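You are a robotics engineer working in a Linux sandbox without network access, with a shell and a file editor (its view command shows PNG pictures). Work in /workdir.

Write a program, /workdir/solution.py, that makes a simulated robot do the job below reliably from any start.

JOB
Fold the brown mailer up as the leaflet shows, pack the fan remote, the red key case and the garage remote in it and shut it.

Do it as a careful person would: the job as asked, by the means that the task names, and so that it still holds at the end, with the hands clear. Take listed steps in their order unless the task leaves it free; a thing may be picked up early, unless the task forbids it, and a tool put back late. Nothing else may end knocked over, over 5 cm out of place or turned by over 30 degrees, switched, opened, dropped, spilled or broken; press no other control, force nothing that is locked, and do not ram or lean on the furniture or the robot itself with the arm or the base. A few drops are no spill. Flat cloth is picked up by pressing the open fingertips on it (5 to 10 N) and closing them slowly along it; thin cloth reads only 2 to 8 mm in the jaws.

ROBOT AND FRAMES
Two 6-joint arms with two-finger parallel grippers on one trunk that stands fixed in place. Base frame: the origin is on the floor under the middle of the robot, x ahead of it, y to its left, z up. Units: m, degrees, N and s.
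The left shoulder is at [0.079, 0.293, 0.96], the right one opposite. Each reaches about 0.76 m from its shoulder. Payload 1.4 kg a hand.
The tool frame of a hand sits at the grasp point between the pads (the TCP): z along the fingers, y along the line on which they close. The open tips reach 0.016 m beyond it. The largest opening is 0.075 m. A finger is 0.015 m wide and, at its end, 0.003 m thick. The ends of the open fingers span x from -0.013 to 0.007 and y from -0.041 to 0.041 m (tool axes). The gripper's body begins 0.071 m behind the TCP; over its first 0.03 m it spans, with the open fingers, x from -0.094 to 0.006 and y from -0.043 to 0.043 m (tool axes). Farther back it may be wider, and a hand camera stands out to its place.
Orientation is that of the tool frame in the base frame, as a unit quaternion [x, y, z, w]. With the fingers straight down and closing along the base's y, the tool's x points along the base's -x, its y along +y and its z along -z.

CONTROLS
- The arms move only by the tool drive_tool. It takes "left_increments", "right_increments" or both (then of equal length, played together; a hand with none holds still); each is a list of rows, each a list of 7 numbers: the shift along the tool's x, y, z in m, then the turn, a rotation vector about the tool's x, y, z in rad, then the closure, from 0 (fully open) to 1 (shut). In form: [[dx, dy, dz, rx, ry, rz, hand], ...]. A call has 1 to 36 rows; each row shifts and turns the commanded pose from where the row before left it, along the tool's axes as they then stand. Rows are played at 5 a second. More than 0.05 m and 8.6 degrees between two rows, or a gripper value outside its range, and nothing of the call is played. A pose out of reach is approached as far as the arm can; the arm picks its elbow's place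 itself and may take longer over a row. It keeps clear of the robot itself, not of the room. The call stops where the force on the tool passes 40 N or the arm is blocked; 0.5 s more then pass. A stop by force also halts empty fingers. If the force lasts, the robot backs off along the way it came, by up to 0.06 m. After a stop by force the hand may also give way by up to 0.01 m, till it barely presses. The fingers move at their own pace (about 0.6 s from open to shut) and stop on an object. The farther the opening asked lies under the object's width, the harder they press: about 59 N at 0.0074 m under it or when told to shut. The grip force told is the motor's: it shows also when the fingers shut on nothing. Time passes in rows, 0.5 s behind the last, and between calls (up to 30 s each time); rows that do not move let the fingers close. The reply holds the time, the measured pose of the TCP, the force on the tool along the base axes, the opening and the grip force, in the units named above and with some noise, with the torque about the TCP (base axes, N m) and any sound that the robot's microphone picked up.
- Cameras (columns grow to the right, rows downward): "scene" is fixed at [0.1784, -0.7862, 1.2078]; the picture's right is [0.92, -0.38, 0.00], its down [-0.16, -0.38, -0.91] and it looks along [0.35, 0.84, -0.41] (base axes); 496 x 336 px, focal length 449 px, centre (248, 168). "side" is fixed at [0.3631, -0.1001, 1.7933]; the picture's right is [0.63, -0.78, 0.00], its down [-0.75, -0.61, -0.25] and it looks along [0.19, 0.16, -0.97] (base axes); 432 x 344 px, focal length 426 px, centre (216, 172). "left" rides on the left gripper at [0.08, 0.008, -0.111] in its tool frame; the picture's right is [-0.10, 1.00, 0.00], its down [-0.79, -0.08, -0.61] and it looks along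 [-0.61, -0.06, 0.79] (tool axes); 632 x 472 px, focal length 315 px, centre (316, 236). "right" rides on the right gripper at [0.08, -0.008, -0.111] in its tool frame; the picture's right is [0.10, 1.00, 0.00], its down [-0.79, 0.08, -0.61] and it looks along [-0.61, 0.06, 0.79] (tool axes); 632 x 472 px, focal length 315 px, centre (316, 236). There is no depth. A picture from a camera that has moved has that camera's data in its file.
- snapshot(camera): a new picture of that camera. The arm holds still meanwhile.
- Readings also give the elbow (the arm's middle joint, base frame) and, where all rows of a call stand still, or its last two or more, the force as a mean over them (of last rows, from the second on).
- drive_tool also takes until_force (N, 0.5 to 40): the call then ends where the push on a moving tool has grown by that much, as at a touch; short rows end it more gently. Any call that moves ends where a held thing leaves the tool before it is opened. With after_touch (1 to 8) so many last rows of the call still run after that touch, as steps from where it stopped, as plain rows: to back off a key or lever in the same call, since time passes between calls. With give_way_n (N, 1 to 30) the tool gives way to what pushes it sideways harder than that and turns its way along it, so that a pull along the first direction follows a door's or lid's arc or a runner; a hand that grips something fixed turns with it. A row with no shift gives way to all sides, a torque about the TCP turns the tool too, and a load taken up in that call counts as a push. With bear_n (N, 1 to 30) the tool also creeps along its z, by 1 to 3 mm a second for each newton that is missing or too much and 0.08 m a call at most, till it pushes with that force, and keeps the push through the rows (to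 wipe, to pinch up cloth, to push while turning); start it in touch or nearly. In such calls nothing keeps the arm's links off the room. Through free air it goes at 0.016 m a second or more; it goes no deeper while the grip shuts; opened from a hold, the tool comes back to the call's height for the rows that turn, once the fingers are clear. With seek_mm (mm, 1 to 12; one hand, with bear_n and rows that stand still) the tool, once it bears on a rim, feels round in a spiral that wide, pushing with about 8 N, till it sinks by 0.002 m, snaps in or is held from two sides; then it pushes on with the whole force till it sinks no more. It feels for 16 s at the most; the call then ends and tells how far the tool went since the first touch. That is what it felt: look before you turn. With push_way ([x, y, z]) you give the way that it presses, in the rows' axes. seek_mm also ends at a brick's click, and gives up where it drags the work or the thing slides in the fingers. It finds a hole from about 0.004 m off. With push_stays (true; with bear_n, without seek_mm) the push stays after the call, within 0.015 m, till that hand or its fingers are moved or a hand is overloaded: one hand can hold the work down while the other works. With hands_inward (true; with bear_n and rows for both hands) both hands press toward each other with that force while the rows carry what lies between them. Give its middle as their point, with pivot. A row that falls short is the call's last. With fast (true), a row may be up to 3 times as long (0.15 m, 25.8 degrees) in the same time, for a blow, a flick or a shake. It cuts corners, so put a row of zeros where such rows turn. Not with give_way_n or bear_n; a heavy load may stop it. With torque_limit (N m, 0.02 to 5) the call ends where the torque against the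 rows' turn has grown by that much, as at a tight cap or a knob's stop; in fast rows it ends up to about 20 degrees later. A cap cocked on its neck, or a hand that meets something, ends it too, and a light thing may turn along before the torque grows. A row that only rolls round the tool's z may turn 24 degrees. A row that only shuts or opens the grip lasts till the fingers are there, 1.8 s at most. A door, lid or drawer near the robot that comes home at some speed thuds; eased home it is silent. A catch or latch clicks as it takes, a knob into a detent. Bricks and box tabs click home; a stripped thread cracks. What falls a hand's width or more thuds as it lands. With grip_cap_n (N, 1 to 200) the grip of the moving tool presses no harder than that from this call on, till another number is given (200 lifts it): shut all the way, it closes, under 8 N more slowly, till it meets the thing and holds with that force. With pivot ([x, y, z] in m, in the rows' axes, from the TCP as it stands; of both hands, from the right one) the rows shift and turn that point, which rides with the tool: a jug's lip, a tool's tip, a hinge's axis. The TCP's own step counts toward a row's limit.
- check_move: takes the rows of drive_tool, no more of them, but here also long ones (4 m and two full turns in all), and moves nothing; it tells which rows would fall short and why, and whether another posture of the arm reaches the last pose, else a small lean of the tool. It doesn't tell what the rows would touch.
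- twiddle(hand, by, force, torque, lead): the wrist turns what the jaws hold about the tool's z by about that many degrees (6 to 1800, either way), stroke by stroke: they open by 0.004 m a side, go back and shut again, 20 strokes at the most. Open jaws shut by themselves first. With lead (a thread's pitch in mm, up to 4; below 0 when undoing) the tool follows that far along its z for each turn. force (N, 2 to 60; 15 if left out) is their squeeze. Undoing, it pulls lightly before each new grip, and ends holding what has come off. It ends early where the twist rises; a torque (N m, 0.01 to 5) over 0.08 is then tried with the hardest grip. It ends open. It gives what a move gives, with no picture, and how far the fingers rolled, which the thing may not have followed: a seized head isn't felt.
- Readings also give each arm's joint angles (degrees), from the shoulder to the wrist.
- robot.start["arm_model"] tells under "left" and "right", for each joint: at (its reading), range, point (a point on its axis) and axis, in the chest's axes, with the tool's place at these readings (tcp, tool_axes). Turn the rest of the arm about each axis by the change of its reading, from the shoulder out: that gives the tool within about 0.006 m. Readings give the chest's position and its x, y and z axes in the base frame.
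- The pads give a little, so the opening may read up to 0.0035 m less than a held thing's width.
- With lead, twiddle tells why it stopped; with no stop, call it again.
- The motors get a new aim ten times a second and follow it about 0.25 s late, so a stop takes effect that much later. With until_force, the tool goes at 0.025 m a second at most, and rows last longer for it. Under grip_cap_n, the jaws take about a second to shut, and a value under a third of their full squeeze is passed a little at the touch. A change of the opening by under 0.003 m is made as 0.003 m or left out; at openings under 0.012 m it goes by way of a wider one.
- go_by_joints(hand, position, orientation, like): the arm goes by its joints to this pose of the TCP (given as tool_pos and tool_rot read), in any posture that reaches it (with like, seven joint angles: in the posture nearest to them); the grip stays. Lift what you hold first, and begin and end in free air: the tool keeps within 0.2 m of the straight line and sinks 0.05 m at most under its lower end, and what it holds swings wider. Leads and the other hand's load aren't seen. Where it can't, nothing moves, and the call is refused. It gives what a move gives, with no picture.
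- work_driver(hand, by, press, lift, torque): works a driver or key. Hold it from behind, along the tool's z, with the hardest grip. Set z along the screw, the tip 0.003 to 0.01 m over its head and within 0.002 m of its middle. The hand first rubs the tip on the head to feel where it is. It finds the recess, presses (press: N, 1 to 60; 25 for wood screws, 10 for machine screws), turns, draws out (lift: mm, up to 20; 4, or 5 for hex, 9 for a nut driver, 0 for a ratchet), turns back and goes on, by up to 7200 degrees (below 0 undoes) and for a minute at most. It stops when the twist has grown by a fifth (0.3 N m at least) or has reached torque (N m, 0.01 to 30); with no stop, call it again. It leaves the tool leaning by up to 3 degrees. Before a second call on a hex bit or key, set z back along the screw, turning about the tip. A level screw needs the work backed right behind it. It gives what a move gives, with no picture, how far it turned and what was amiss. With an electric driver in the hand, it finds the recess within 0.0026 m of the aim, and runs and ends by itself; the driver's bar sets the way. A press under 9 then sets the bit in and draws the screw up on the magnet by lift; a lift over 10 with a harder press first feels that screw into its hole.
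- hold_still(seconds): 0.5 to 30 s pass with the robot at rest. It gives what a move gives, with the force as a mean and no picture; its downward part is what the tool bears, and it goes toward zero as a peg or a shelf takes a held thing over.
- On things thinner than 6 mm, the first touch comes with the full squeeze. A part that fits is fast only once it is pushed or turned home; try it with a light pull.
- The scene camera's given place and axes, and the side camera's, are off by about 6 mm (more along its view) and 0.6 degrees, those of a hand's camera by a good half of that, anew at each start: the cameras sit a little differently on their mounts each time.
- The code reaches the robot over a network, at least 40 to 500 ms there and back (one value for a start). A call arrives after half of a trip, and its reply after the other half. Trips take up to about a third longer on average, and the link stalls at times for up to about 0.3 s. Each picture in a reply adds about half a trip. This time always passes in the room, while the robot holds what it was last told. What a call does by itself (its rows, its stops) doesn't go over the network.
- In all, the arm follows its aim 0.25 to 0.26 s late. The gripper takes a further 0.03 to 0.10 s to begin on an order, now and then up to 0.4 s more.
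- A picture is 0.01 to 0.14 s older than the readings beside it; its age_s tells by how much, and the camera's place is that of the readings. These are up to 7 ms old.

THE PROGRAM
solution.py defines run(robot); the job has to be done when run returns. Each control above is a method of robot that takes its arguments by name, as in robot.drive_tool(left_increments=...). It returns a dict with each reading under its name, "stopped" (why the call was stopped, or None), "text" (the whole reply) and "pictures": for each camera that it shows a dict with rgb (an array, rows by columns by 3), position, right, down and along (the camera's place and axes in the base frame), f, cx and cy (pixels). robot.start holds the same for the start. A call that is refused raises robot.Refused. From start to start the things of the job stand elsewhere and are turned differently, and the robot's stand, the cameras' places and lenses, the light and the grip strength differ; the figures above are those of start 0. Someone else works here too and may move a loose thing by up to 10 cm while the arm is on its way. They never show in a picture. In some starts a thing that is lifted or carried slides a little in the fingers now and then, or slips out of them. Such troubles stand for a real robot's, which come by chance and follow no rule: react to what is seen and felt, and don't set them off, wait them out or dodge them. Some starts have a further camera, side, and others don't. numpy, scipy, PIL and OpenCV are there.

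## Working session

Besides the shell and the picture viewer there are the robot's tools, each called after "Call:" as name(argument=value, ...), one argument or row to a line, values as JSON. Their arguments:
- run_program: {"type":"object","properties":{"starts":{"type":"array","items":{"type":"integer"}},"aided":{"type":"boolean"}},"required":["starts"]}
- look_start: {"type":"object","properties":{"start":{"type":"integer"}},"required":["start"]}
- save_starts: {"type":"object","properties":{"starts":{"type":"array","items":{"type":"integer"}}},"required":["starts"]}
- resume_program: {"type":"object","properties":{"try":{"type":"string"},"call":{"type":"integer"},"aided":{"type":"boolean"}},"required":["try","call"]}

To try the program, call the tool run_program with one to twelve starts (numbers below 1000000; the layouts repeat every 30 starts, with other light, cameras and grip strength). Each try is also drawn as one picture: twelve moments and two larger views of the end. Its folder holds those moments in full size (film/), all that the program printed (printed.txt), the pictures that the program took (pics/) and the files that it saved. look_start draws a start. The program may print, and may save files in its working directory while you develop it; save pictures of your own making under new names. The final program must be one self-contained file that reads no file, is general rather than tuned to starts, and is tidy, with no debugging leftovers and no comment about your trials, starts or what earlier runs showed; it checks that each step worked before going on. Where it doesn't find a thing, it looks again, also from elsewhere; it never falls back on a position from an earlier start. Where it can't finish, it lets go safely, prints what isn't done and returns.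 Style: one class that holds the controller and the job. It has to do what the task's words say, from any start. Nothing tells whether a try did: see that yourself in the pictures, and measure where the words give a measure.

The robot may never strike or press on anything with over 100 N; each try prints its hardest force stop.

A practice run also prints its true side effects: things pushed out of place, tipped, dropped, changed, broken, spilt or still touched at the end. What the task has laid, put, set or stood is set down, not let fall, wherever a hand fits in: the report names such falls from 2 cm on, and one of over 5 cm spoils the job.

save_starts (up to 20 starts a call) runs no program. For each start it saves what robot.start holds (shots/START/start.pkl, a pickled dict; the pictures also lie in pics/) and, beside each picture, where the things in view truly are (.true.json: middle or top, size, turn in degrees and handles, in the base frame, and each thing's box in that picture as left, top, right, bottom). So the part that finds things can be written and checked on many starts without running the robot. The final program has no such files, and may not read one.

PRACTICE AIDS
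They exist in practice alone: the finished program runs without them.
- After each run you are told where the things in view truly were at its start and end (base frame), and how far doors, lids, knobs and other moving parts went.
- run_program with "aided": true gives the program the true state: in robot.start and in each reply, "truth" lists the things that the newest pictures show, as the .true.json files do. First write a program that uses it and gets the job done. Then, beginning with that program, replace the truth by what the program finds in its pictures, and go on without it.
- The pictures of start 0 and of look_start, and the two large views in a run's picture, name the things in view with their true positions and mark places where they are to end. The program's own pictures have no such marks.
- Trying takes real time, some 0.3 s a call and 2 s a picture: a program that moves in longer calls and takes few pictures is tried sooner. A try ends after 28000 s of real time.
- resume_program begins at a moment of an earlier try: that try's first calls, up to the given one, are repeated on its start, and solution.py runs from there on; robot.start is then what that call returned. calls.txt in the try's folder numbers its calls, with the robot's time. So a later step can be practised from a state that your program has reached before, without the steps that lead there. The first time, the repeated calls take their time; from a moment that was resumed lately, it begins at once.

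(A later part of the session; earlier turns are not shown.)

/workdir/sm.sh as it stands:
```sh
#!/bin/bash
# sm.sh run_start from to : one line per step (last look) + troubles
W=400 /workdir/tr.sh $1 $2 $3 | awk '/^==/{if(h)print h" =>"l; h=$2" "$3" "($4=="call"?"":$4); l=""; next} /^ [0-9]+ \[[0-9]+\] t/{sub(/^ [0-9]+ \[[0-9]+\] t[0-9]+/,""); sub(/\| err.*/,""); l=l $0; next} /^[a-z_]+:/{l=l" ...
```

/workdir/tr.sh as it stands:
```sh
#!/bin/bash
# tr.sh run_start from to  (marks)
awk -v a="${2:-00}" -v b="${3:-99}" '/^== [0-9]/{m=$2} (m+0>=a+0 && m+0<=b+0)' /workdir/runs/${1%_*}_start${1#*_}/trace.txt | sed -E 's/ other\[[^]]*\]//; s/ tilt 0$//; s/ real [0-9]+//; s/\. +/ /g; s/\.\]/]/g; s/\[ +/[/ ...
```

```bash
cd /workdir && cat job.py
```

```text
from prep import *

CARRIAGE = np.array([5.0, 0.0, -62.0])
ROLL = ('outer', 'top', 'inner')
EARS = ('front ear', 'back ear')


class Job(Prep):
    def __init__(self, robot):
        super().__init__(robot)
        self.taken_from, self.packed, self.filled = {}, [], np.zeros(FLOOR.shape[:2], bool)
        self.tries, self.attempt, self.outcomes = Counter(), 0, []
        self.brace_angle, self.brace_bend = 95.0, 88.5

    # ---- holding the mailer ---------------------------------------------------------------------

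    def hold_floor(self, side, x=0.0, y=25.0, hand=facing(0, 30), press=20.0, width=50.0):
        self.travel({side: self.at((x, side * y, 130), hand, width)}, grip_cap_n=200)
        self.confirm()
        self.move({side: self.at((x, side * y, 15), hand, width)})
        self.move({side: [self.at((x, side * y, 1), hand, width), self.at((x, side * y, 2), hand, width, -press * UP)]}, step=6)

    def withdraw(self, side, by=90.0):
        self.move({side: [raised(self.aim[side], 0), raised(self.aim[side], by)]})

    def hold_wall(self, side):
        def aim(height, width, press=0.0):
            return self.at((-4, side * 89.7, height), facing(0, 51), width, -press * UP, point=TIP)

        self.travel({side: [self.at((-30, side * 170, 130), facing(0, 45), 40, point=TIP), aim(100, 40)]}, grip_cap_n=200)
        self.confirm()
        self.move({side: aim(46, 40)}, step=12)
        self.settle(side)
        self.move({side: [aim(46, 0)] * 6 + [aim(46, 0, 8)]}, grip_cap_n=22)
        if not 6 < self.read_width(side) < 16:
            raise RuntimeError('the fingers missed the side wall')

    def let_go(self, side):
        aim = raised(self.aim[side], 0)
        self.move({side: [aim] + [aim._replace(width=34)] * 3 + [raised(aim._replace(width=34), 65)]}, step=12)
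        self.travel({side: self.at((-30, side * 200, 130), facing(0, 45), 40, point=TIP)})

    def shift(self):
        """Take the mailer by its front wall and slide it back to its site."""
        def aim(box, side, width):
            angle = self.angles['front']
            tip = apply(folded({'front': angle})['front'], (-98, side * 26, CARD / 2))
            return aim_in(box, tip, ry(angle - 90) @ facing(-90 * side, 27), width, point=TIP)

        side = next((side for side in (RIGHT, LEFT) if self.within_reach(side, [aim(self.box, side, 30)])), RIGHT)
        start, end = aim(self.box, side, 30), aim(self.site, side, 0)
        self.travel({side: [raised(backed(start, 45), 50), backed(start, 45)]}, grip_cap_n=200)
        self.confirm()
        self.move({side: start}, step=10)
        self.settle(side)
        self.move({side: [start._replace(width=0)] * 6}, grip_cap_n=25)
        self.move({side: end}, step=8, swing=3)
        self.settle(side)
        self.move({side: [end._replace(width=30)] * 3 + [backed(end._replace(width=30), 50)]}, step=12)
        self.box = self.site

    # ---- folding --------------------------------------------------------------------------------

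    def pinch_up(self, side, hand, crease, outward, length, angle, end, ahead=18):
        """Take a panel between its crease and its edge and tip it up about the crease."""
        crease, outward = np.array([*crease, 0.0]), np.array([*outward, 0.0])
        axis, finger, press = np.cross(outward, UP), -np.sign(hand[:, 1] @ outward), 20.0
        tilt = max((-2.5, -4.0, -2.5, -1.0, -5.5)[self.attempt % 5], angle - ahead)
        span = length * np.cos(np.radians(angle - tilt))
        wide, snug = OPEN if tilt < 0 else span + 11, span - 3.5

        def inner(inside, height, tilt, width, force=0.0):
            return self.at(crease - inside * outward + height * UP, turn(axis, tilt) @ hand, width, -force * UP, finger)

        def landed(width, height, force=0.0):
            aim = inner(8 - (wide - width) / 2 if tilt < 0 else 5, height + 2, tilt, width, force)
            return aim._replace(point=aim.point - [0, finger * 14 * (tilt < 0), 0])

        self.travel({side: [raised(backed(landed(wide, 7), 30), 55), backed(landed(wide, 7), 30)]}, grip_cap_n=200)
        self.confirm()
        self.move({side: landed(wide, 7)}, step=12)
        self.settle(side)
        self.move({side: [landed(wide, -1), landed(wide, 0.5, press)]}, step=4)
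        self.move({side: [landed(width, 0.5, press) for width in (*np.linspace(wide, snug, 4)[1:], snug, snug)]})
        self.move({side: [landed(snug, 0.5, press)._replace(width=span - 18)] * 4}, grip_cap_n=11)
        width = self.read_width(side)
        inside = (crease - self.where(side, inner(0, 0, tilt, width).point)) @ outward
        self.move({side: [inner(inside, 2, t, width, press)._replace(width=span - 18) for t in (tilt, end)]}, swing=3)
        self.wait(3)
        self.peek(f'pinch w {width:.1f} inside {inside:.1f} -> {self.read_width(side):.1f}')
        rest, opened = max(tilt, 0.65 * (end - 12)), min(OPEN, width + 12)
        self.move({side: inner(inside, 2, rest, width, press / 2)._replace(width=span - 18)}, swing=3)
        self.move({side: [inner(inside, 2, rest, width, 4)._replace(width=opened)] * 3}, grip_cap_n=200)
        self.move({side: inner(inside, 2, rest, width)._replace(width=opened)})
        self.move({side: [backed(self.aim[side], 35), raised(backed(self.aim[side], 35), 35)]})

    def lift_back(self):
        angle, self.outcomes = self.angles['back'], [{'back': 18}]
        self.pinch_up(RIGHT, facing(90), (59, -115), (1, 0), 60, angle, np.clip(angle + 36, 28, 52), ahead=6)

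    def raise_back(self):
        """Slip the lower finger under the wing and the lid, and swing them up with it."""
        def aim(angle, force=0.0):
            along, tilt, dip, width = (np.interp(angle, [24, 60, 100], values)
                                       for values in ((178, 156, 138), (105, 85, 68), (15, 10, 2), (72, 50, 30)))
            pose, hand = folded({'back': angle})['lid'], ry(98 - angle) @ facing(90, tilt) @ rx(dip)
            return self.at(apply(pose, (along, -64, -1.5)), hand, width, force * pose[:3, 2], -1)

        def under(out):
            hand = ry(78) @ facing(90, 105) @ rx(15)
            return self.at((186 - out / 4, -out, 16), hand, 72, finger=-1)

        start, self.outcomes = self.angles['back'], [{'back': 58}]
        self.travel({RIGHT: raised(under(170), 90)})
        self.hold_floor(LEFT, -38, 50, facing(-45, 42), 16, 40)
        self.move({RIGHT: under(170)})
        self.settle(RIGHT)
        self.move({RIGHT: [under(85)] + [aim(angle, angle / 32) for angle in np.linspace(start, 118, 14)]}, step=14)
        self.wait(7)
        self.peek('back')
        self.move({RIGHT: [aim(angle, max(0, angle - 65) / 16) for angle in np.linspace(110, 50, 7)] + [backed(aim(48), 100)]})
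        self.withdraw(RIGHT, 60)
        self.withdraw(LEFT)

    def lift_front(self):
        angle, self.outcomes = self.angles['front'], [{'front': 18}]
        tilt, end = (0, 30) if angle < 5 else (25, 40)
        self.pinch_up(RIGHT, facing(90, tilt), (-59, -50), (-1, 0), 63, angle, end)

    def raise_front(self):
        """Hook a finger under the front wall's edge and, once the wall has passed it, push on its outer face."""
        def aim(angle, force=0.0):
            hand, pose = ry(-np.interp(angle, [70, 110], [20, 0])) @ facing(90, 30), folded({'front': angle})['front']
            normal, way = pose[:3, 2], hand @ UP
            way = way - max(0.0, way @ normal) * (normal - pose[:3, 0])
            tip = apply(pose, (-122, -66, CARD / 2)) - CARD * normal + 13 * way / np.linalg.norm(way)
            return self.at(tip, hand, OPEN, force * normal, 1)

        first, self.outcomes = self.angles['front'], [{'front': 62}]
        start = aim(first)._replace(pose=frame(position=self.box[:3, :3] @ (-15, 0, 0)) @ aim(first).pose)
        self.travel({RIGHT: raised(start, 60)})
        self.hold_floor(LEFT, 10, 35, facing(-90, 35))
        self.move({RIGHT: start})
        self.move({RIGHT: [aim(angle, angle / 20) for angle in np.linspace(first, 114, 16)]}, step=12)
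        self.wait(6)
        self.peek('front')
        self.move({RIGHT: [aim(angle, max(0, angle - 70) / 8) for angle in np.linspace(114, 50, 8)]}, step=12)
        self.withdraw(RIGHT)
        self.withdraw(LEFT)

    def fold_ears(self, side):
        """Push the ears of one side round with the shut fingers."""
        hand, ears = facing(-90 * side, 52), [(ear, side) for ear in EARS if self.angles[ear, side] < 80]
        self.outcomes = [dict.fromkeys(ears, 86), dict.fromkeys(ears, 40)]
        self.travel({side: self.at((-30, side * 220, 130), facing(-60 * side, 40))})
        self.hold_floor(-side)
        for ear in ears:
            wall = PANELS[ear][0]
            way, end = (1, 159 + 2 * side) if wall == 'back' else (-1, 157 + 6 * side)

            def aim(angle, force=0.0):
                pose = folded({wall: self.angles[wall], ear: angle})[ear]
                return self.at(apply(pose, (way * 87, side * 128, -4)), hand, 0, force * pose[:3, 2], point=TIP)

            start = self.at((way * 112, side * 128, 26), hand, point=TIP)
            self.move({side: [raised(backed(start, 60), 50), backed(start, 60), start]})
            self.move({side: [aim(angle, angle / 60) for angle in np.linspace(0, end, 11)]}, step=12)
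            self.wait(5)
            self.peek('ear')
            self.move({side: [aim(130, 1.2), aim(105, 0.4), aim(80), backed(aim(80), 60)]})
        self.withdraw(-side, 120)

    def lift_side(self, side):
        angle, self.outcomes = sum(self.angles[name, side] for name in ROLL), [{('inner', side): 18}]
        self.pinch_up(side, facing(0, 23), (-12, side * 163.2), (0, side), 60, angle, 41)

    def raise_side(self, side):
        """Get under a side's lifted edge with the shut fingers and swing the side up."""
        hand, (outer, top, inner) = rx(-48 * side) @ facing(0, 20), (self.angles[name, side] for name in ROLL)

        def aim(angle, push=0.0, off=0.0):
            pose = folded({('outer', side): angle, ('top', side): top, ('inner', side): inner + 6 + angle / 9})['inner', side]
            tip = apply(pose, (0, side * np.interp(angle, [45, 90], [205, 192]), -1.5 - off))
            return self.at(np.maximum(tip, (-99, -300, 10)), hand, 0, push * pose[:3, 2], -side)

        self.outcomes = [{('outer', side): 54, ('inner', side): inner + 3}]
        start, under = (self.at((0, side * out, 10), hand, finger=-side) for out in (238, 213))
        self.travel({side: raised(start, 100)})
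        self.hold_floor(-side)
        self.move({side: start})
        self.settle(side)
        self.move({side: [under] + [aim(angle, min(1.6, angle / 20)) for angle in np.linspace(outer + 4, 101, 13)]}, step=9)
        self.wait(5)
        self.peek('side')
        self.move({side: [aim(80, 0.8), aim(65), aim(48), aim(45, 0, 15), backed(aim(45, 0, 15), 30)]})
        self.withdraw(-side, 120)

    def brace(self):
        """Stand the front and back walls upright and leave the left hand holding both by their left ears.

        It grips the back ear and lays its fingers down on the front ear, while the right hand holds the front wall.
        """
        def wall(angle, width=0.0, press=0.0):
            tip = apply(folded({'front': angle})['front'], (-95, -26, CARD / 2))
            return self.at(tip, ry(angle - 90) @ facing(90, 27), width, -press * UP, point=TIP)

        def ear(angle, bend, width=0.0, press=0.0):
            name = 'back ear', LEFT
            move = folded({'back': angle, name: bend})[name] @ inverse(folded({'back': upright, name: 90})[name])
            aim = self.at(apply(move, (31, 90, 31)), move[:3, :3] @ facing(0, 55), width, -press * UP, point=TIP)
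            return aim._replace(point=np.array([5.0, 0.0, -28.0]))

        front, back, bend, upright = self.angles['front'], self.angles['back'], self.angles['back ear', LEFT], self.brace_angle
        starts = {LEFT: ear(back, bend, 30), RIGHT: wall(front, 30)}
        self.travel({side: [raised(backed(aim, 45), 50), backed(aim, 45)] for side, aim in starts.items()}, grip_cap_n=200)
        self.confirm()
        self.move(starts, step=10)
        for side in SIDES:
            self.settle(side)
        self.move({side: [aim._replace(width=0)] * 6 for side, aim in starts.items()}, grip_cap_n=25)
        self.peek(f'grips {self.read_width(1):.1f} {self.read_width(-1):.1f}')
        if not all(1 < self.read_width(side) < 6 for side in SIDES):
            raise RuntimeError('the fingers missed the front wall or the back ear')
        shares, askew = np.linspace(0, 1, 8), self.brace_bend
        self.move({RIGHT: [wall(front + t * (88 - front), 0, 4 + 6 * t) for t in shares]}, step=6, swing=4)
        self.move({LEFT: [ear(back + t * (upright - 2 - back), bend + t * (askew - bend), 0, 2 * t) for t in shares]}, step=6, swing=4)
        self.move({LEFT: ear(upright - 1, askew, 0, 16)})
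        self.move({RIGHT: [wall(88)] + [moved(wall(88, 30), (0, -out, up)) for out, up in ((0, 0), (0, 0), (22, 20), (60, 48), (110, 100))]})
        self.travel({RIGHT: self.at((20, -215, 190), facing(85, 30), OPEN, point=TIP)})
        self.angles['back ear', LEFT] = askew
        self.look({'front': 88, 'back': 88}, {'front': 60, 'back': 88})
        if self.angles['front'] > 75:
            self.brace_angle = np.clip(upright + 0.7 * (self.angles['front'] - self.angles['back']), 89, 101)
        else:
            self.brace_bend = 173.5 - askew
        if self.angles['front'] < 82 - self.attempt or self.angles['back'] < 85.5 - self.attempt / 2:
            self.unbrace()
            raise RuntimeError('the front and back walls do not stand upright')

    def unbrace(self):
        opened = raised(self.aim[LEFT], 1)._replace(width=24)
        self.move({LEFT: [raised(self.aim[LEFT], 0)] + [opened] * 4 + [raised(backed(opened, 20), 15), raised(backed(opened, 40), 70)]}, step=12)

    def roll(self, side):
        """Roll an inner wall over its ears with one finger, while the other holds the outer wall up."""
        def aim(outer, top, inner, share=1.0, off=0.0):
            pose, total = folded(dict(zip([(name, side) for name in ROLL], (outer, top, inner))))['inner', side], outer + top + inner
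            tip = apply(pose, (27, side * np.interp(total, [120, 255], [191, 210]), -1.5 - off))
            lean = np.interp(total, [120, 150, 180, 210, 240, 260], [55, 50, 32, 16, 4, -3])
            width = (94.7 - side * tip[1]) / np.cos(np.radians(lean)) + np.interp(total, [120, 170], [30, 0])
            force = share * np.array([0, -2 * side, -np.interp(total, [90, 140], [0, 3])])
            return self.at(tip, rx(-lean * side) @ facing(0, 44), np.interp(total, [95, 125], [34, width]), force, -side)

        def cupped(outer, push=0.0, off=0.0):
            pose = folded({('outer', side): outer})['outer', side]
            return self.at(apply(pose, (27, side * 143, -1.5 - off)), rx(-min(55, 115 - outer) * side) @ facing(0, 44),
                           OPEN, push * pose[:3, 2], side)
< truncated lines 258-297 >
                break
        self.move({side: [astride(72, self.read_width(side))] + away[:1] * 3 + away})

    def roll_side(self, side):
        home = dict.fromkeys(self.held_by(side), 90)
        self.outcomes = [home, {**home, 'front': 83, 'back': 83}, {('outer', side): 54, ('top', side): 40, ('inner', side): 72}]
        standing = self.angles['outer', side] > 80
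        if side == RIGHT:
            self.brace()
        self.travel({side: self.at((-20, side * 210, 170), rx(-40 * side) @ facing(0, 35), 50)})
        if side == LEFT:
            self.hold_wall(RIGHT)
        if not standing:
            self.roll(side)
        self.latch(side, standing)
        if side == RIGHT:
            self.unbrace()
        else:
            self.let_go(RIGHT)

    @staticmethod
    def held_by(side):
        """The creases that a side's tabs hold square."""
        return ['front', 'back'] + [(name, side) for name in ROLL + EARS]

    # ---- packing --------------------------------------------------------------------------------

    def slot(self, side, name):
        """Where across the mailer a thing goes, and how high: beside those that are in, or else on them."""
        taken, half = FLOOR[0, self.filled.mean(0) > 0.3, 1], THINGS[name][1] // 2
        places = side * np.r_[50, -50, 48:-50:-2]
        room = np.abs(taken - places[:, None]).min(1, initial=half + 7)
        return (places[room.argmax()], CARD) if room.max() > half - 2 else (0, CARD + 17)

    def pack(self, name):
        """Carry a thing low to the mailer and set it down inside, clear of where the flap will come."""
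        grip = next((grip for grip in self.grips(name, PACKING_TILTS) if grip[0] * apply(inverse(self.box), grip[1][:3, 3])[1] > 0), None)
        if grip is None:
            return self.put_aside(name)
        side, pose, hand = grip
        self.pick(name, side, pose, hand)
        x, y, _ = self.where(side)
        way = [frame(position=(-5, side * 190, height)) for height in (26, 84)]
        if x > 0 and side * y < 190:
            way.insert(0, frame(self.box[:3, :3].T @ pose[:3, :3], (x, side * 190, 26)))
        self.carry(side, [self.way_to(self.box @ stop, hand, 0)[2] for stop in way])
        y, z = self.slot(side, name)
        lean = np.clip(y / 5, -10, 10)
        middle, back = (self.at((x, y, z + 5 + abs(lean) / 3), rx(lean) @ hand) for x in (1, 9))
        self.carry(side, [raised(middle, 84 - z)])
        self.settle(side)
        self.carry(side, [raised(middle, 30)], 12)
        self.set_down(side, back)
        self.things[name] = self.box @ frame(position=(9, y, z))

    def inside(self, pose):
        x, y, _ = apply(inverse(self.box), pose[:3, 3])
        return bool(abs(x) < 45 and abs(y) < 75)

    def check_packed(self, name):
        """See whether the mailer's contents have grown and, if not, where on the table the thing is."""
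        with suppress(RuntimeError):
            self.travel({RIGHT: self.at((-40, -5, 150), facing(0, 5), OPEN)})
        before, self.filled = self.filled, contents(self.view(HAND[RIGHT]), self.box)
        self.tell(f'inbox {name} {self.filled.sum()} ' + ''.join('.#'[int(v)] for v in self.filled.mean(0)[::4] > 0.3), name)
        self.park()
        if self.filled.sum() < before.sum() + 1300:
            with suppress(*[RuntimeError] * self.inside(self.things[name])):
                self.locate(name)
            if not self.inside(self.things[name]):
                return
        self.packed.append(name)

    # ---- shutting -------------------------------------------------------------------------------

    def bend_flap(self):
        """Grip the tuck flap and bend it as far as the wrist goes."""
        def aim(angle, width=0.0):
            move = folded({'back': 90, 'lid': lid - angle / 6, 'flap': angle})['flap'] @ inverse(folded({'back': 90})['flap'])
            return self.at(apply(move, (59, -40, 207)), move[:3, :3] @ facing(90, 40), width, point=TIP)

        lid, first = self.angles['lid'], self.angles['flap']
        self.travel({RIGHT: backed(aim(first, 50), 70)})
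        self.move({RIGHT: aim(first, 50)}, step=12)
        self.settle(RIGHT)
        self.move({RIGHT: [aim(first)] * 6}, grip_cap_n=25)
        if not 1 < self.read_width(RIGHT) < 6:
            raise RuntimeError('the fingers missed the flap')
        self.move({RIGHT: [aim(angle) for angle in np.linspace(first, 90, 12)]}, swing=5)
        self.wait(6)
        self.peek(f'bent {self.hands(RIGHT)}')
        if self.read_width(RIGHT) < 1:
            raise RuntimeError('the flap slipped out of the fingers')
        self.move({RIGHT: [aim(70), aim(54), aim(54, 30), aim(54, 30), backed(aim(54, 30), 60), raised(backed(aim(54, 30), 70), 30)]}, swing=5)
        self.angles['flap'] = 48.0

    def crease_flap(self):
        """Pinch the bent flap toward the lid, well past square, since it springs back."""
        def aim(angle, force=0.0, off=0.0):
            pose = folded({'back': 90, 'flap': angle})['flap']
            tip = apply(pose, (272.5, -25, -1.5 - off))
            width = min(OPEN, 60 - tip[0] + np.interp(angle, [70, 110], [20, 0]))
            return self.at(tip, facing(90, 35), width, force * pose[:3, 2], 1)

        self.outcomes = [{'flap': 87}, {'flap': 45}]
        self.hold_wall(LEFT)
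        self.travel({RIGHT: self.at((10, -170, 240), facing(90, 35), OPEN)}, grip_cap_n=200)
        if self.angles['flap'] < 35:
            self.bend_flap()
        first = self.angles['flap']
        self.travel({RIGHT: raised(aim(first, 0, 12), 30)}, grip_cap_n=20)
        self.move({RIGHT: aim(first, 0, 12)})
        self.move({RIGHT: [aim(angle, 4) for angle in np.linspace(first, 143, 10)]}, step=6)
        self.wait(6)
        self.peek(f'flap {self.read_width(RIGHT):.1f}')
        self.move({RIGHT: [aim(115, 1.5), aim(95), aim(85, 0, 8), raised(aim(85, 0, 8), 50)]})
        self.travel({RIGHT: self.at((0, -200, 230), facing(90, 35), OPEN)})
        self.let_go(LEFT)

    def bend_wing(self, side):
        """Grip a wing and turn it square, which spares the lid the push that a finger would give it."""
        def aim(angle, width=0.0):
            move = folded({'back': 90, 'lid': lid, ('wing', side): angle})['wing', side] @ inverse(folded({'back': 90})['lid'])
            return self.at(apply(move, (59, side * 103, 125)), move[:3, :3] @ facing(-90 * side, 58), width, point=TIP)

        lid, first = self.angles['lid'], self.angles['wing', side]
        self.move({side: [backed(aim(first, 50), 70), aim(first, 50)]}, step=15)
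        self.settle(side)
        self.move({side: [aim(first)] * 6}, grip_cap_n=25)
        if not 1 < self.read_width(side) < 6:
            raise RuntimeError('the fingers missed the wing')
        self.move({side: [aim(angle) for angle in np.linspace(first, 103, 14)]}, swing=5)
        self.wait(5)
        self.peek(f'bent {self.hands(side)}')
        self.move({side: [aim(80), aim(58), aim(58, 36), aim(58, 36), backed(aim(58, 36), 60)]}, swing=5)
        self.angles['wing', side] = 52.0

    def crease_wing(self, side):
        """Sweep a bent wing round with one finger and pinch it toward the lid."""
        def aim(angle, force=0.0, off=0.0):
            pose = folded({'back': 90, name: angle})[name]
            tip = apply(pose, (179, side * np.interp(angle, [60, 120], [122, 116]), -2.5 - off))
            width = min(60, 60 - tip[0] + np.interp(angle, [60, 110], [30, 0]))
            return self.at(tip, facing(-90 * side, np.interp(angle, [0, 100], [56, 69])), width, force * pose[:3, 2], -side)

        name, self.outcomes = ('wing', side), [{('wing', side): 89}, {('wing', side): 50}]
        self.hold_wall(-side)
        self.travel({side: self.at((10, side * 220, 200), facing(-90 * side, 50), 50)}, grip_cap_n=200)
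        if self.angles[name] < 45:
            self.bend_wing(side)
        first = self.angles[name]
        self.move({side: [backed(aim(first, 0, 20), 40), aim(first, 0, 20)]}, grip_cap_n=20)
        self.move({side: [aim(angle, 2) for angle in np.linspace(first, 154, 12)]}, step=8)
        self.wait(6)
        self.peek(f'wing {self.read_width(side):.1f}')
        self.move({side: [aim(125, 1), aim(105), aim(85, 0, 8), backed(aim(85, 0, 8), 70)]})
        self.let_go(-side)

    def seat_walls(self):
        """Press both side walls into their slots once more, since holding them lifts them a little."""
        def aim(side, height, press=0.0):
            return self.at((-27, side * 86, height), facing(-90 * side, 66), 0, -press * UP, point=(5, 0, -6))

        self.travel({side: [backed(aim(side, 110), 60), aim(side, 90)] for side in SIDES}, grip_cap_n=200)
        self.confirm()
        self.move({side: [aim(side, 66)] + [aim(side, 66, 15)] * 8 + [aim(side, 66), aim(side, 90)] for side in SIDES}, step=6)
        self.travel({side: backed(aim(side, 110), 60) for side in SIDES})

    def shut_lid(self):
        """Steer the lid down with the flap pinched to it till the flap is in, then press it home."""
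        def inward(lid):
            return folded({'back': 90, 'lid': lid})['lid'][:3, 2]

        def steer(lid, push=0.0, flap=116.0, off=0.0, loose=0.0):
            poses, pitch = folded({'back': 90, 'lid': lid, 'flap': flap}), ry(-0.55 * lid)
            tip = apply(poses['flap'], (264.5, -10, -1.5 - off))
            width = (apply(poses['lid'], (200, 0, 0)) - tip) @ inward(lid) / (pitch[:, 0] @ inward(lid)) - 1.5
            force = push * inward(lid) - (not off) * poses['lid'][:3, 0]
            return self.at(tip, pitch @ facing(90, 35), width + loose, force, 1)

        def press(lid, force):
            pose = folded({'back': 90, 'lid': lid})['lid']
            return self.at(apply(pose, (216, -10, 0)), facing(90, 35), 50, force * inward(lid), -1)

        self.outcomes = [{'lid': 89, 'flap': 90}, {'lid': 70, 'flap': 103}, {'lid': 54, 'flap': 75}]
        push, lid = 0.0, self.angles['lid']
        tucked = lid > 62 and lid + self.angles['flap'] > 160
        start = raised(press(lid, 0), 10) if tucked else steer(lid, 0, self.angles['flap'], 12, 16)
        self.travel({RIGHT: [self.at((10, -170, 240), facing(90, 35), 50), raised(start, 40)]}, grip_cap_n=20)
        self.confirm()
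        self.move({RIGHT: start})
        if not tucked:
            self.move({RIGHT: steer(lid)}, step=5)
            for goal in [goal for goal in (12, 24, 36, 48, 58, 66, 72, 72) if goal > lid]:
                self.move({RIGHT: [steer(angle, push + (angle - lid) / 30) for angle in np.linspace(lid, goal, 4)[1:]]}, step=7)
                push, lid = push + (goal - lid) / 30 + 0.8 * self.lag(RIGHT, inward(goal))[1], goal
                self.peek(f'lid {goal} push {push:.1f} w {self.read_width(RIGHT):.1f}', goal > 50)
            self.move({RIGHT: press(73, push)}, step=7)
        self.move({RIGHT: [press(angle, push + 1) for angle in (80, 85, 90)] + [press(90, min(20, 12 + 4 * self.attempt))] * 3}, step=5)
        self.wait(6)
        self.peek(f'pressed {self.hands(RIGHT)}')
        self.withdraw(RIGHT)

    # ---- the job --------------------------------------------------------------------------------

    def next_step(self):
        """The first step that is not done yet, with its arguments; None when all are."""
        angles = self.angles
        if angles['lid'] > 84:
            return None
        flat, formed = angles['back'] < 8 and not self.tries['lift_back',], ('outer', LEFT) in self.locked
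        if angles['front'] > 36:
            self.site = frame(position=np.maximum(self.site[:3, 3], (410, -99, 0)))
        distance, turned = offset_between(self.site, self.box)
        astray = distance > (8 if flat else 28) or abs(turned) > (2.5 if flat else 7) or abs(self.box[0, 3] - self.site[0, 3]) > 17
        if astray or not formed:
            for name in self.in_the_way():
                return 'put_aside', name
        if astray:
            return ('drag',) if angles['front'] < 36 else ('shift',)
        for wall in ('back', 'front'):
            if angles[wall] < 36:
                return (('lift_' if angles[wall] < (17 if wall == 'back' else 14) else 'raise_') + wall,)
        for side in SIDES:
            if min(angles[ear, side] for ear in EARS) < 78 and angles['outer', side] < 30:
                return 'fold_ears', side
        lying = [side for side in (RIGHT, LEFT) if angles['outer', side] < 33]
        for side in lying:
            if sum(angles[name, side] for name in ROLL) < 10:
                return 'lift_side', side
        if lying:
            return 'raise_side', lying[0]
        for side in (RIGHT, LEFT):
            if ('outer', side) not in self.locked:
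                return 'roll_side', side
        for name in THINGS:
            if name not in self.packed:
                return 'pack', name
        for side in SIDES:
            if angles['wing', side] < 80 and angles['lid'] < 30:
                return 'crease_wing', side
        if angles['flap'] < 78 and angles['lid'] < 30:
            return ('crease_flap',)
        return ('shut_lid',) if self.tries['seat_walls',] else ('seat_walls',)

    def take_step(self, step, *arguments):
        """Do a step, clear the view and see what came of it."""
        before, clicks, self.outcomes = dict(self.angles), self.clicks, []
        try:
            getattr(self, step)(*arguments)
        except RuntimeError as trouble:
            print(f'{step}: {trouble}')
            self.retreat()
        self.park()
        self.go_to_look(*OVERVIEW)
        self.angles = before
        self.look(*self.outcomes, {name: before[name] for outcome in self.outcomes for name in outcome})
        self.park()
        if step == 'roll_side' and self.angles['outer', arguments[0]] > 80 and (self.clicks > clicks or self.tries['latch', arguments[0]] > 1):
            self.locked.update(self.held_by(*arguments))
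            self.angles.update(dict.fromkeys(self.locked, 90.0))
        if step == 'put_aside':
            self.locate(*arguments)
        if step == 'pack':
            self.check_packed(*arguments)

    def work(self):
        while step := self.next_step():
            self.attempt = self.tries[step]
            self.tries[step] += 1
            if self.attempt == (24 if step[0] in ('drag', 'shift') else 12):
                raise RuntimeError(f'{step[0]} did not succeed')
            self.take_step(*step)

    def perform(self):
        try:
            self.survey()
            self.site = self.choose_site()
            self.work()
            print('The mailer is folded, packed and shut.')
        except RuntimeError as trouble:
            self.retreat()
            self.park()
            left = ['folding the mailer'] * (('outer', LEFT) not in self.locked)
            left += [f'packing the {name}' for name in THINGS if name not in self.packed] + ['shutting the lid']
            print(f'Stopped, since {trouble}. Not done: {", ".join(left)}.')
```

```bash
cd /workdir && sed -n 256,300p job.py
```

```text
            return self.at(apply(pose, (27, side * 143, -1.5 - off)), rx(-min(55, 115 - outer) * side) @ facing(0, 44),
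                           OPEN, push * pose[:3, 2], side)

        outer, top, inner = (self.angles[name, side] for name in ROLL)
        if top + inner < 85:
            outside, way = aim(outer, top, inner, 0, 14), [aim(angle, top, inner + 5, 0.6) for angle in np.linspace(outer, 90, 5)]
        else:
            outside, way = cupped(outer, 0, 10), [cupped(angle, angle / 30) for angle in np.linspace(outer, 90, 6)]
        self.move({side: [raised(backed(outside, 55), 10), outside]}, grip_cap_n=15)
        self.move({side: way}, step=12)
        self.move({side: [aim(90, *bends) for bends in np.linspace((top + 5, inner + 8), (85, 82), 18)]}, step=8, swing=5)

    def latch(self, side, again):
        """Squeeze a rolled wall upright, hold it so without clamping it and press its tabs into their slots with the jaws' root."""
        def astride(height, width, press=0.0, lean=0.0):
            return self.at((-29, side * (89 + lean / 3), height), rx(-lean * side) @ facing(0, 45), width,
                           (0, -side * press / 7, -press), point=CARRIAGE)

        clicks, away = self.clicks, [astride(76, OPEN), backed(astride(102, OPEN, lean=10), 40), backed(astride(142, OPEN, lean=25), 60)]
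        if again:
            self.tries['latch', side] += 1
            self.move({side: away[::-1]}, step=15)
        for gap in (9.9, 11.0, 9.4):
            self.move({side: [astride(72, self.read_width(side) + 4, 3, -6)] * 2}, swing=4)
            self.move({side: [astride(72, 0, 6, -8)] * 8}, grip_cap_n=45)
            self.peek(f'squeezed {self.hands(side)}')
            if not 7 < self.read_width(side) < 20:
                break
            self.move({side: [astride(72, 0, 2, -2), astride(72, 15, 2, -2), astride(69, 15, 3)]}, swing=5)
            self.move({side: [astride(69, gap, 3)] * 4})
            most = 35
            for press, width in ((16, gap), (23, gap), (30, gap), (35, gap), (30, 14), (30, 0), (30, 14), (35, 10.3)):
                press = min(press, most)
                self.move({side: [astride(67, self.aim[side].width, press)] + [astride(67, width, press)] * 6})
                self.peek(f'press {press} {self.hands(side)}')
                if self.clicks > clicks:
                    break
                if np.linalg.norm(self.reading[HAND[side] + '_force']) > 31:
                    most = press
            if self.clicks > clicks:
                self.move({side: [astride(66, 18, press, 4)] * 14})
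                self.peek(f'seated {self.hands(side)}')
                break
        self.move({side: [astride(72, self.read_width(side))] + away[:1] * 3 + away})
```

```bash
cd /workdir && cat core.py
```

```text
"""Fold a roll-end mailer, pack three things in it and shut it.

Lengths are in millimetres and angles in degrees unless a name says otherwise.
The box frame has its origin under the middle of the mailer's floor, x toward
the lid, y to the left and z up. A side is +1 (left) or -1 (right); it names
both a hand and a half of the mailer.
"""
import re
from collections import Counter, namedtuple
from contextlib import suppress
from itertools import islice

import cv2
import numpy as np
from scipy.optimize import least_squares
from scipy.spatial.transform import Rotation

LEFT, RIGHT = 1, -1
SIDES = (LEFT, RIGHT)
HAND = {LEFT: 'left', RIGHT: 'right'}
TABLE = 740.0
CARD = 3.0
OPEN = 75.0
UP = np.array([0.0, 0.0, 1.0])
TIP = np.array([-3.0, 0.0, 16.0])
TIP_HALF = 5.5
JOINTS = [0, 1, 3, 4, 5, 6]
STRAIGHTEST_ELBOW = 26.0
FRICTION = np.radians([0.3, 0.7, 0.6, 0.35, 0.38, 0.38])
STIFFNESS = np.array([80e3, 80e3, 80e3, 10e3, 10e3, 10e3])

# Balls that hold a hand's body and camera (tool axes), their radii and the wrist's; the robot's platform (middle, half size).
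HAND_BALLS = [(-44, 0, -200), (-44, 0, -120), (90, 0, -112)] + [(x, y, -80) for x in (-85, -2) for y in (-41, 41)]
RADII = np.array([30, 30, 22, 12, 12, 12, 12, 53, 50])
PLATFORM = np.array([(-40, 0, 827.5), (200, 433, 27.5)])

# A hand's aim: tool pose, jaw opening, the force it exerts and where (tool axes).
Aim = namedtuple('Aim', 'pose width force point')


def turn(axis, degrees):
    x, y, z = axis
    c, s = np.cos(np.radians(degrees)), np.sin(np.radians(degrees))
    k = 1 - c
    return np.array([[c + x * x * k, x * y * k - z * s, x * z * k + y * s],
                     [y * x * k + z * s, c + y * y * k, y * z * k - x * s],
                     [z * x * k - y * s, z * y * k + x * s, c + z * z * k]])


def rx(degrees):
    return turn((1, 0, 0), degrees)


def ry(degrees):
    return turn((0, 1, 0), degrees)


def rz(degrees):
    return turn((0, 0, 1), degrees)


def frame(rotation=np.eye(3), position=(0, 0, 0)):
    pose = np.eye(4)
    pose[:3, :3], pose[:3, 3] = rotation, position
    return pose


def inverse(pose):
    return frame(pose[:3, :3].T, -pose[:3, :3].T @ pose[:3, 3])


def apply(pose, points):
    return np.asarray(points, float) @ pose[:3, :3].T + pose[:3, 3]


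def rotvec(rotation):
    return Rotation.from_matrix(rotation).as_rotvec()


def spin(vector):
    return Rotation.from_rotvec(vector).as_matrix()


def damped(jacobian, miss):
    return np.linalg.solve(jacobian.T @ jacobian + 10 * np.eye(6), jacobian.T @ miss)


def apart(a, b):
    return np.linalg.norm(a[:3, 3] - b[:3, 3]), np.degrees(np.linalg.norm(rotvec(a[:3, :3].T @ b[:3, :3])))


def facing(heading, tilt=0.0, toward=None):
    """A hand whose back looks along `heading`, its fingers tilted from straight down toward `toward`."""
    toward = heading if toward is None else toward
    return rz(toward) @ ry(-tilt) @ rz(heading - toward) @ np.diag([-1.0, 1.0, -1.0])


def aim_in(ground, position, rotation, width=0.0, force=(0, 0, 0), finger=0, point=None):
    """An aim given in the frame `ground`: the tip of one finger (or the middle between both) at `position`."""
    if point is None:
        point = TIP + [TIP_HALF * np.clip(-5 * rotation[2, 0], -1, 1), finger * (width / 2 + 1.5), 0]
    point = np.asarray(point, float)
    return Aim(ground @ frame(rotation, np.asarray(position, float) - rotation @ point), width,
               ground[:3, :3] @ np.asarray(force, float), point)


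def moved(aim, by):
    return aim._replace(pose=frame(position=by) @ aim.pose, force=np.zeros(3))


def raised(aim, by):
    return moved(aim, by * UP)


def backed(aim, by):
    return aim._replace(pose=aim.pose @ frame(position=(0, 0, -by)), force=np.zeros(3))


def between(a, b, t):
    """The aim part way from a to b; the working point goes in a straight line."""
    rotation = a.pose[:3, :3] @ spin(t * rotvec(a.pose[:3, :3].T @ b.pose[:3, :3]))
    point = a.point + t * (b.point - a.point)
    start, end = apply(a.pose, a.point), apply(b.pose, b.point)
    return Aim(frame(rotation, start + t * (end - start) - rotation @ point),
               a.width + t * (b.width - a.width), a.force + t * (b.force - a.force), point)


def cut_pattern():
    """Each panel of the flat blank: (parent, point on its crease, crease axis, outline)."""
    def whole(half):
        return half + [(x, -y) for x, y in half[::-1] if y]

    panels = {
        'floor': (None, None, None, whole([(-59, 93.2), (59, 93.2)])),
        'front': ('floor', (-59, 0), (0, 1, 0), whole([(-112.5, 0), (-115.3, 6.7), (-122, 9.5), (-122, 90), (-59, 90)])),
        'back': ('floor', (59, 0), (0, -1, 0), whole([(59, 90), (122, 90)])),
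        'lid': ('back', (122, 0), (0, -1, 0), whole([(122, 82), (236.5, 82)])),
        'flap': ('lid', (236.5, 0), (0, -1, 0), whole([(236.5, 76.5), (273, 76.5), (283, 74), (290.5, 67), (293.3, 57)])),
    }
    ear = [(63, 90), (63, 143.5), (105, 143.5), (118.5, 119), (120, 90)]
    tab = [(41, 223.3), (40, 227.3), (22, 227.3), (21, 223.3)]
    halves = {
        'front ear': ('front', 90, [(-x, y) for x, y in ear]),
        'back ear': ('back', 90, ear),
        'outer': ('floor', 93.2, [(-60.5, 93.2), (-60.5, 156.3), (60.5, 156.3), (60.5, 93.2)]),
        'top': ('outer', 156.3, [(-56.5, 156.3), (-56, 163.2), (56, 163.2), (56.5, 156.3)]),
        'inner': ('top', 163.2, [(56, 163.2), (53.5, 223.3)] + tab + [(-x, y) for x, y in tab[::-1]]
                  + [(-53.5, 223.3), (-56, 163.2)]),
        'wing': ('lid', 82, [(125, 82), (129.5, 95), (141, 110), (156, 124), (172.5, 135), (211, 135), (230, 82)]),
    }
    for side in SIDES:
        for name, (parent, crease, outline) in halves.items():
            panels[name, side] = ((parent, side) if parent in halves else parent, (0, side * crease), (side, 0, 0),
                                  [(x, side * y) for x, y in outline])
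    return panels


PANELS = cut_pattern()


def folded(angles):
    """For each panel, the move from where it lies in the flat blank to where it is at these crease angles."""
    poses = {'floor': np.eye(4)}
    for name, (parent, point, axis, _) in PANELS.items():
        if parent is not None:
            rotation, point = turn(axis, angles.get(name, 0.0)), np.array([*point, CARD / 2])
            poses[name] = poses[parent] @ frame(rotation, point - rotation @ point)
    return poses


class Core:
    def __init__(self, robot):
        self.robot, self.reading = robot, robot.start
        self.chain = {side: self.read_chain(robot.start, side) for side in SIDES}
        self.offset = {side: np.zeros(6) for side in SIDES}
        self.mount = {side: np.eye(4) for side in SIDES}
        self.box = np.eye(4)
        self.angles = {name: 0.0 for name in PANELS if name != 'floor'}
        self.command = {side: self.read_pose(side) for side in SIDES}
        self.joints, self.lead, self.aim = {}, {}, {}
        self.clicks = 0
        for side in SIDES:
            self.take_over(side)

    # ---- the arms -------------------------------------------------------------------------------

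    @staticmethod
    def read_chain(start, side):
        model, chest = start['arm_model'][HAND[side]], np.array(start['chest position'])
        axes = np.array(model['axis'])[JOINTS]
        limits = np.array(model['range'], float)[JOINTS] + (0.5, -0.5)
        limits[2, 0] = STRAIGHTEST_ELBOW
        return dict(at=np.radians(model['at'])[JOINTS], range=np.radians(limits),
                    points=1000 * (np.array(model['point'])[JOINTS] + chest),
                    axes=axes / np.linalg.norm(axes, axis=1)[:, None],
                    tool=frame(Rotation.from_matrix(np.array(model['tool_axes']).T).as_matrix(),
                               1000 * (np.array(model['tcp']) + chest)))

    def forward(self, side, joints):
        """The tool pose and the joints' points and axes of the arm as it is drawn."""
        chain, rotation, shift, points, axes = self.chain[side], np.eye(3), np.zeros(3), [], []
        for point, axis, angle in zip(chain['points'], chain['axes'], np.degrees(joints - chain['at'])):
            points.append(rotation @ point + shift)
            axes.append(rotation @ axis)
            step = turn(axis, angle)
            shift, rotation = shift + rotation @ (point - step @ point), rotation @ step
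        return frame(rotation, shift) @ chain['tool'], np.array(points), np.array(axes)

    def solve(self, side, pose, joints, low=-np.inf, high=np.inf):
        """Joint angles near `joints` for a tool pose, and by how much they miss it. At a joint's end the hand leans."""
        for _ in range(40):
            tool, points, axes = self.forward(side, joints)
            miss = np.r_[pose[:3, 3] - tool[:3, 3], 70 * rotvec(pose[:3, :3] @ tool[:3, :3].T)]
            jacobian = np.r_[np.cross(axes, tool[:3, 3] - points).T, 70 * axes.T]
            step = damped(jacobian, miss)
            step = damped(jacobian * np.where(step > 0, joints < high, joints > low), miss)
            joints = np.clip(joints + step * 0.4 / max(0.4, np.abs(step).max()), low, high)
            if np.abs(step).max() < 1e-4:
                break
        return joints, np.linalg.norm(miss)

    def read_pose(self, side):
        return frame(Rotation.from_quat(self.reading[HAND[side] + '_tool_rot']).as_matrix(),
                     1000 * np.array(self.reading[HAND[side] + '_tool_pos']))

    def read_joints(self, side):
        rough = np.radians(self.reading[HAND[side] + '_joint angles'])[JOINTS]
        return self.solve(side, self.read_pose(side), rough)[0]

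    def read_width(self, side):
        return 1000 * self.reading[HAND[side] + '_grip_width']

    def true_pose(self, side, joints=None):
        """Where the tool really is when the joints read so."""
        joints = self.read_joints(side) if joints is None else joints
        return self.mount[side] @ self.forward(side, joints + self.offset[side])[0]

    def joints_for(self, side, pose, near):
        limits = self.chain[side]['range'].T + self.offset[side]
        joints, miss = self.solve(side, inverse(self.mount[side]) @ pose, near + self.offset[side], *limits)
        return joints - self.offset[side], miss

    def take_over(self, side):
        """Go on from where the hand stands."""
        self.joints[side], self.lead[side] = self.read_joints(side), np.zeros(6)
        self.aim[side] = Aim(self.true_pose(side), min(OPEN, self.read_width(side)), np.zeros(3), TIP)

    def at(self, *place, **details):
        return aim_in(self.box, *place, **details)

    def where(self, side, point=None):
        """The hand's working point in the box frame."""
        return apply(inverse(self.box) @ self.true_pose(side), self.aim[side].point if point is None else point)

    def sample(self, paths, step, swing):
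        """Cut the hands' lists of aims into equally many short steps."""
        steps = {side: [self.aim[side]] for side in paths}
        for index in range(max(map(len, paths.values()))):
            legs = {side: (steps[side][-1], path[min(index, len(path) - 1)]) for side, path in paths.items()}
            count = 1
            for a, b in legs.values():
                distance, angle = apart(a.pose, b.pose)
                count = max(count, int(np.ceil(max(distance / step, angle / swing, np.linalg.norm(a.force - b.force) / 3))))
            for side, leg in legs.items():
                steps[side] += [between(*leg, (i + 1) / count) for i in range(count)]
        return {side: path[1:] for side, path in steps.items()}

    def rows_to(self, side, joints, width, count=1):
        """The rows that bring the commanded pose to these joint angles."""
        goal = self.forward(side, joints)[0]
        start, rows = Aim(self.command[side], 0, 0, np.zeros(3)), []
        for i in range(count):
            pose = between(start, start._replace(pose=goal), (i + 1) / count).pose
            change = inverse(self.command[side]) @ pose
            rows.append([float(v) for v in (*change[:3, 3] / 1000, *rotvec(change[:3, :3]), np.clip(1 - width / OPEN, 0, 1))])
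            self.command[side] = pose
        return rows

    def move(self, paths, step=25.0, swing=6.5, **options):
        """Lead the hands through their aims. Letting go of something does not end the move."""
        steps = self.sample({side: path if isinstance(path, list) else [path] for side, path in paths.items()}, step, swing)
        for _ in range(6):
            rows, owners = self.plan(steps)
            played = self.drive(rows, **options)
            if played == len(owners):
                return
            steps = {side: steps.get(side, [self.aim[side]] * (owners[-1] + 1))[owners[played]:] for side in SIDES}
        raise RuntimeError('the fingers kept losing their hold')

    def travel(self, paths, **options):
        """Move briskly through free air."""
        self.move(paths, 45.0, 8.3, **options)

    def wait(self, seconds):
        self.reading = self.robot.hold_still(seconds=seconds)

    def balls(self, side, joints):
        """The middles of the balls that hold a hand and its wrist, and their gap to the robot's platform."""
        tool, points, _ = self.forward(side, joints)
        middles = np.r_[apply(tool, HAND_BALLS), points[3:5]]
        return middles, (np.linalg.norm(np.maximum(np.abs(middles - PLATFORM[0]) - PLATFORM[1], 0), axis=1) - RADII).min()

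    def within_reach(self, side, aims, obstacle=None):
        """Whether a hand can take these aims clear of its joints' ends, the robot's platform and the obstacle's points."""
        joints, limits = np.radians([-30 * side, 80, 70, -60, 0, 0]), self.chain[side]['range']
        for aim in aims:
            joints, miss = self.joints_for(side, aim.pose, joints)
            middles, gap = self.balls(side, joints)
            if miss > 0.5 or gap < 18 or np.minimum(joints - limits[:, 0], limits[:, 1] - joints).min() < np.radians(2):
                return False
            middles = apply(aim.pose @ inverse(self.forward(side, joints)[0]), middles)
            if obstacle is not None and (np.linalg.norm(middles[:, None] - obstacle, axis=2).min(1) - RADII).min() < 8:
                return False
        return True

    def goal_for(self, side, aim):
        """The joint angles to command for an aim, given the joints' friction and give.

        Near the robot's platform the hand is stood up a little, about its working point.
        """
        pivot = frame(position=apply(aim.pose, aim.point))
        for lean in range(30):
            joints, miss = self.joints_for(side, pivot @ frame(ry(lean)) @ inverse(pivot) @ aim.pose, self.joints[side])
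            lead = np.clip(self.lead[side] + 6 * (joints - self.joints[side]), -FRICTION, FRICTION)
            tool, points, axes = self.forward(side, joints + self.offset[side])
            torque = np.cross(axes, apply(tool, aim.point) - points) @ aim.force
            goal = np.clip(joints + lead + torque / STIFFNESS, *self.chain[side]['range'].T)
            if self.balls(side, goal)[1] > 13:
                break
        self.note_miss(side, joints, miss, lean)
        self.joints[side], self.lead[side], self.aim[side] = joints, lead, aim
        return goal

    def plan(self, steps):
        """The rows for these aims, and each row's aim."""
        rows, owners = {side: [] for side in steps}, []
        for index, aims in enumerate(zip(*steps.values())):
            goals = {side: self.goal_for(side, aim) for side, aim in zip(steps, aims)}
            self.note_step(goals)
            gaps = [apart(self.command[side], self.forward(side, goal)[0]) for side, goal in goals.items()]
            count = int(max(max(distance / 49, angle / 8.5) for distance, angle in gaps)) + 1
            for side, goal in goals.items():
                rows[side] += self.rows_to(side, goal, self.aim[side].width, count)
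            owners += [index] * count
        return rows, owners

    def note_miss(self, side, joints, miss, lean):
        pass

    def note_step(self, goals):
        pass

    def drive(self, rows, **options):
        """Play rows and tell how many of them went through."""
        total = max(map(len, rows.values()))
        for first in range(0, total, 36):
            try:
                self.reading = self.robot.drive_tool(
                    **{HAND[side] + '_increments': part[first:first + 36] for side, part in rows.items()}, **options)
            except self.robot.Refused as refusal:
                self.relax(rows)
                raise RuntimeError(f'a move was refused: {refusal}')
            self.clicks += self.reading['text'].count('click')
            if self.reading['stopped']:
                reason, row = self.reading['stopped'], re.search(r'row (\d+)', self.reading['stopped'])
                self.relax(rows)
                if 'left the tool' not in reason:
                    raise RuntimeError(reason)
                return min(total - 1, first + int(row.group(1)) - 1) if row else first
            if any('out of reach' in key for key in self.reading):
                self.relax(rows)
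                raise RuntimeError('a pose was out of reach')
        return total

    def relax(self, moving):
        """After a stop: command the poses in which the hands stand, and let the moving ones go on from there."""
        reading, self.command = self.reading, {side: self.read_pose(side) for side in SIDES}
        for hand in HAND.values():
            with suppress(self.robot.Refused):
                self.reading = self.robot.go_by_joints(hand=hand, position=reading[hand + '_tool_pos'],
                                                       orientation=reading[hand + '_tool_rot'], like=reading[hand + '_joint angles'])
        for side in moving:
            self.take_over(side)

    def settle(self, side, tolerance=1.5):
        """Nudge a free hand until it reads where it is meant to be."""
        for _ in range(3):
            if apart(self.true_pose(side), self.aim[side].pose)[0] < tolerance:
                return
            error = self.joints[side] - self.read_joints(side)
            lead = self.lead[side] + error
            lead = np.where(np.sign(error) * lead > FRICTION, lead, FRICTION * np.sign(error))
            self.lead[side] = np.clip(np.where(np.abs(error) > np.radians(0.1), lead, self.lead[side]), -3 * FRICTION, 3 * FRICTION)
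            goal = np.clip(self.joints[side] + self.lead[side], *self.chain[side]['range'].T)
            self.drive({side: self.rows_to(side, goal, self.aim[side].width, 2)})

    def lag(self, side, way):
        """How far the working point stays behind its aim along `way` (box frame), and the force that this takes up."""
        aim, way = self.aim[side], self.box[:3, :3] @ way
        tool, points, axes = self.forward(side, self.joints[side] + self.offset[side])
        levers = np.cross(axes, apply(tool, aim.point) - points) @ way
        behind = (apply(aim.pose, aim.point) - apply(self.true_pose(side), aim.point)) @ way
        return behind, behind / np.sum(levers ** 2 / STIFFNESS)
```

```bash
cd /workdir && for s in 3 0 13 1 2; do echo "#### $s"; W=170 ./sm.sh 097_$s | tail -7; done
```

```text
#### 3
20 pack fan => q436 [430 -14] 1 LT82(+8) LI98(-8) RT81(+9) RI98(-8) 
21 shift  => q406 [413 -16] -1 LT82(+8) LI98(-8) RT81(+9) RI98(-8) 
22 pack garage => q402 [412 -16] -1 LT82(+8) LI98(-8) RT81(+9) RI98(-8) 
23 crease_wing 1 => ! the fingers missed the wing q404 [412 -19] -0 LT82(+8) LI98(-8) *LW0 RT79(+11) RI100(-10) 
24 crease_wing 1 => ! the fingers missed the wing q408 [412 -17] -0 LT82(+8) LI98(-8) *LW1 RT78(+12) RI101(-11) 
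25 crease_wing 1 => ! the fingers missed the wing q398 [410 -20] -0 LT82(+8) LI98(-8) *LW1 RT77(+13) RI103(-13) 
26 crease_wing 1 => q420 [410 -26] -2 LT82(+8) LI98(-8) *LW82 RT75(+15) RI104(-14) 
#### 0
18 pack fan => q461 [406 -14] 0 RT80(+10) RI99(-9) 
19 pack garage => ! the garage remote is not where it was q458 [405 -14] 1 RT80(+10) RI99(-9) 
20 pack garage => q452 [406 -13] 1 RT80(+10) RI99(-9) 
21 crease_wing 1 => ! the fingers missed the wing q446 [404 -15] 0 *LW2 RT78(+12) RI101(-11) 
22 crease_wing 1 => ! the fingers missed the wing q438 [403 -13] 1 *LW1 RT77(+13) RI102(-12) 
23 crease_wing 1 => q452 [406 -21] -0 *LW75 RT75(+15) RI104(-14) 
24 crease_wing 1 => q468 [406 -23] -0 *LW86 RT74(+16) RI105(-15) 
#### 13
23 pack fan => q460 [398 2] 5 LT83(+7) LI96(-6) RT83(+7) RI96(-6) 
24 pack garage => q440 [398 1] 5 LT83(+7) LI96(-6) RT83(+7) RI96(-6) 
25 crease_wing 1 => ! the fingers missed the wing q438 [395 1] 5 LT83(+7) LI96(-6) *LW1 RT82(+8) RI97(-7) 
26 crease_wing 1 => ! the fingers missed the wing q440 [392 1] 5 LT83(+7) LI96(-6) *LW1 RT81(+9) RI98(-8) 
27 shift  => q436 [411 -10] 1 LT83(+7) LI97(-7) RT81(+9) RI99(-9) 
28 crease_wing 1 => q441 [413 -15] -1 LT83(+7) LI97(-7) *LW74 RT79(+11) RI100(-10) 
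29 crease_wing 1 => q446 [413 -17] -1 LT82(+8) LI97(-7) *LW87 RT78(+12) RI102(-12) 
#### 1
18 pack fan => q479 [404 -25] 3 RT79(+11) RI100(-10) 
19 pack fan => q453 [404 -24] 3 RT79(+11) RI100(-10) 
20 pack garage => q440 [404 -24] 3 RT79(+11) RI100(-10) 
21 crease_wing 1 => ! the fingers missed the wing q447 [403 -26] 3 *LW1 RT78(+12) RI101(-11) 
22 crease_wing 1 => ! the fingers missed the wing q446 [403 -27] 3 *LW1 RT76(+14) RI103(-13) 
23 crease_wing 1 => ! the fingers missed the wing q445 [402 -27] 4 *LW1 RT75(+15) RI104(-14) 
24 crease_wing 1 => ! the fingers missed the wing q443 [402 -28] 4 *LW1 RT74(+16) RI105(-15) 
#### 2
21 crease_wing 1 => q518 [399 -15] 5 LT83(+7) LI97(-7) *LW92 RT85(+5) 
22 crease_wing -1 => q527 [401 -12] 5 LT80(+10) LI99(-9) LW92 RT85(+5) *RW85 
23 crease_flap  => ! the fingers missed the flap q516 [398 -10] 4 *TF-1 LT78(+12) LI101(-11) LW91 RT85(+5) RW85 
24 crease_flap  => ! the fingers missed the flap q503 [394 -9] 2 *TF-0 LT77(+13) LI102(-12) LW91 RT85(+5) RW85 
25 crease_flap  => ! the fingers missed the flap q492 [391 -7] 1 *TF-1 LT75(+15) LI104(-14) LW91 RT85(+5) RW85 
26 shift  => q503 [405 -12] 1 LT75(+15) LI104(-14) LW91 RT84(+6) RW85 
27 crease_flap  => ! the fingers missed the flap q491 [401 -10] -1 *TF-1 LT73(+17) LI106(-16) LW91 RT84(+6) RW85 
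```

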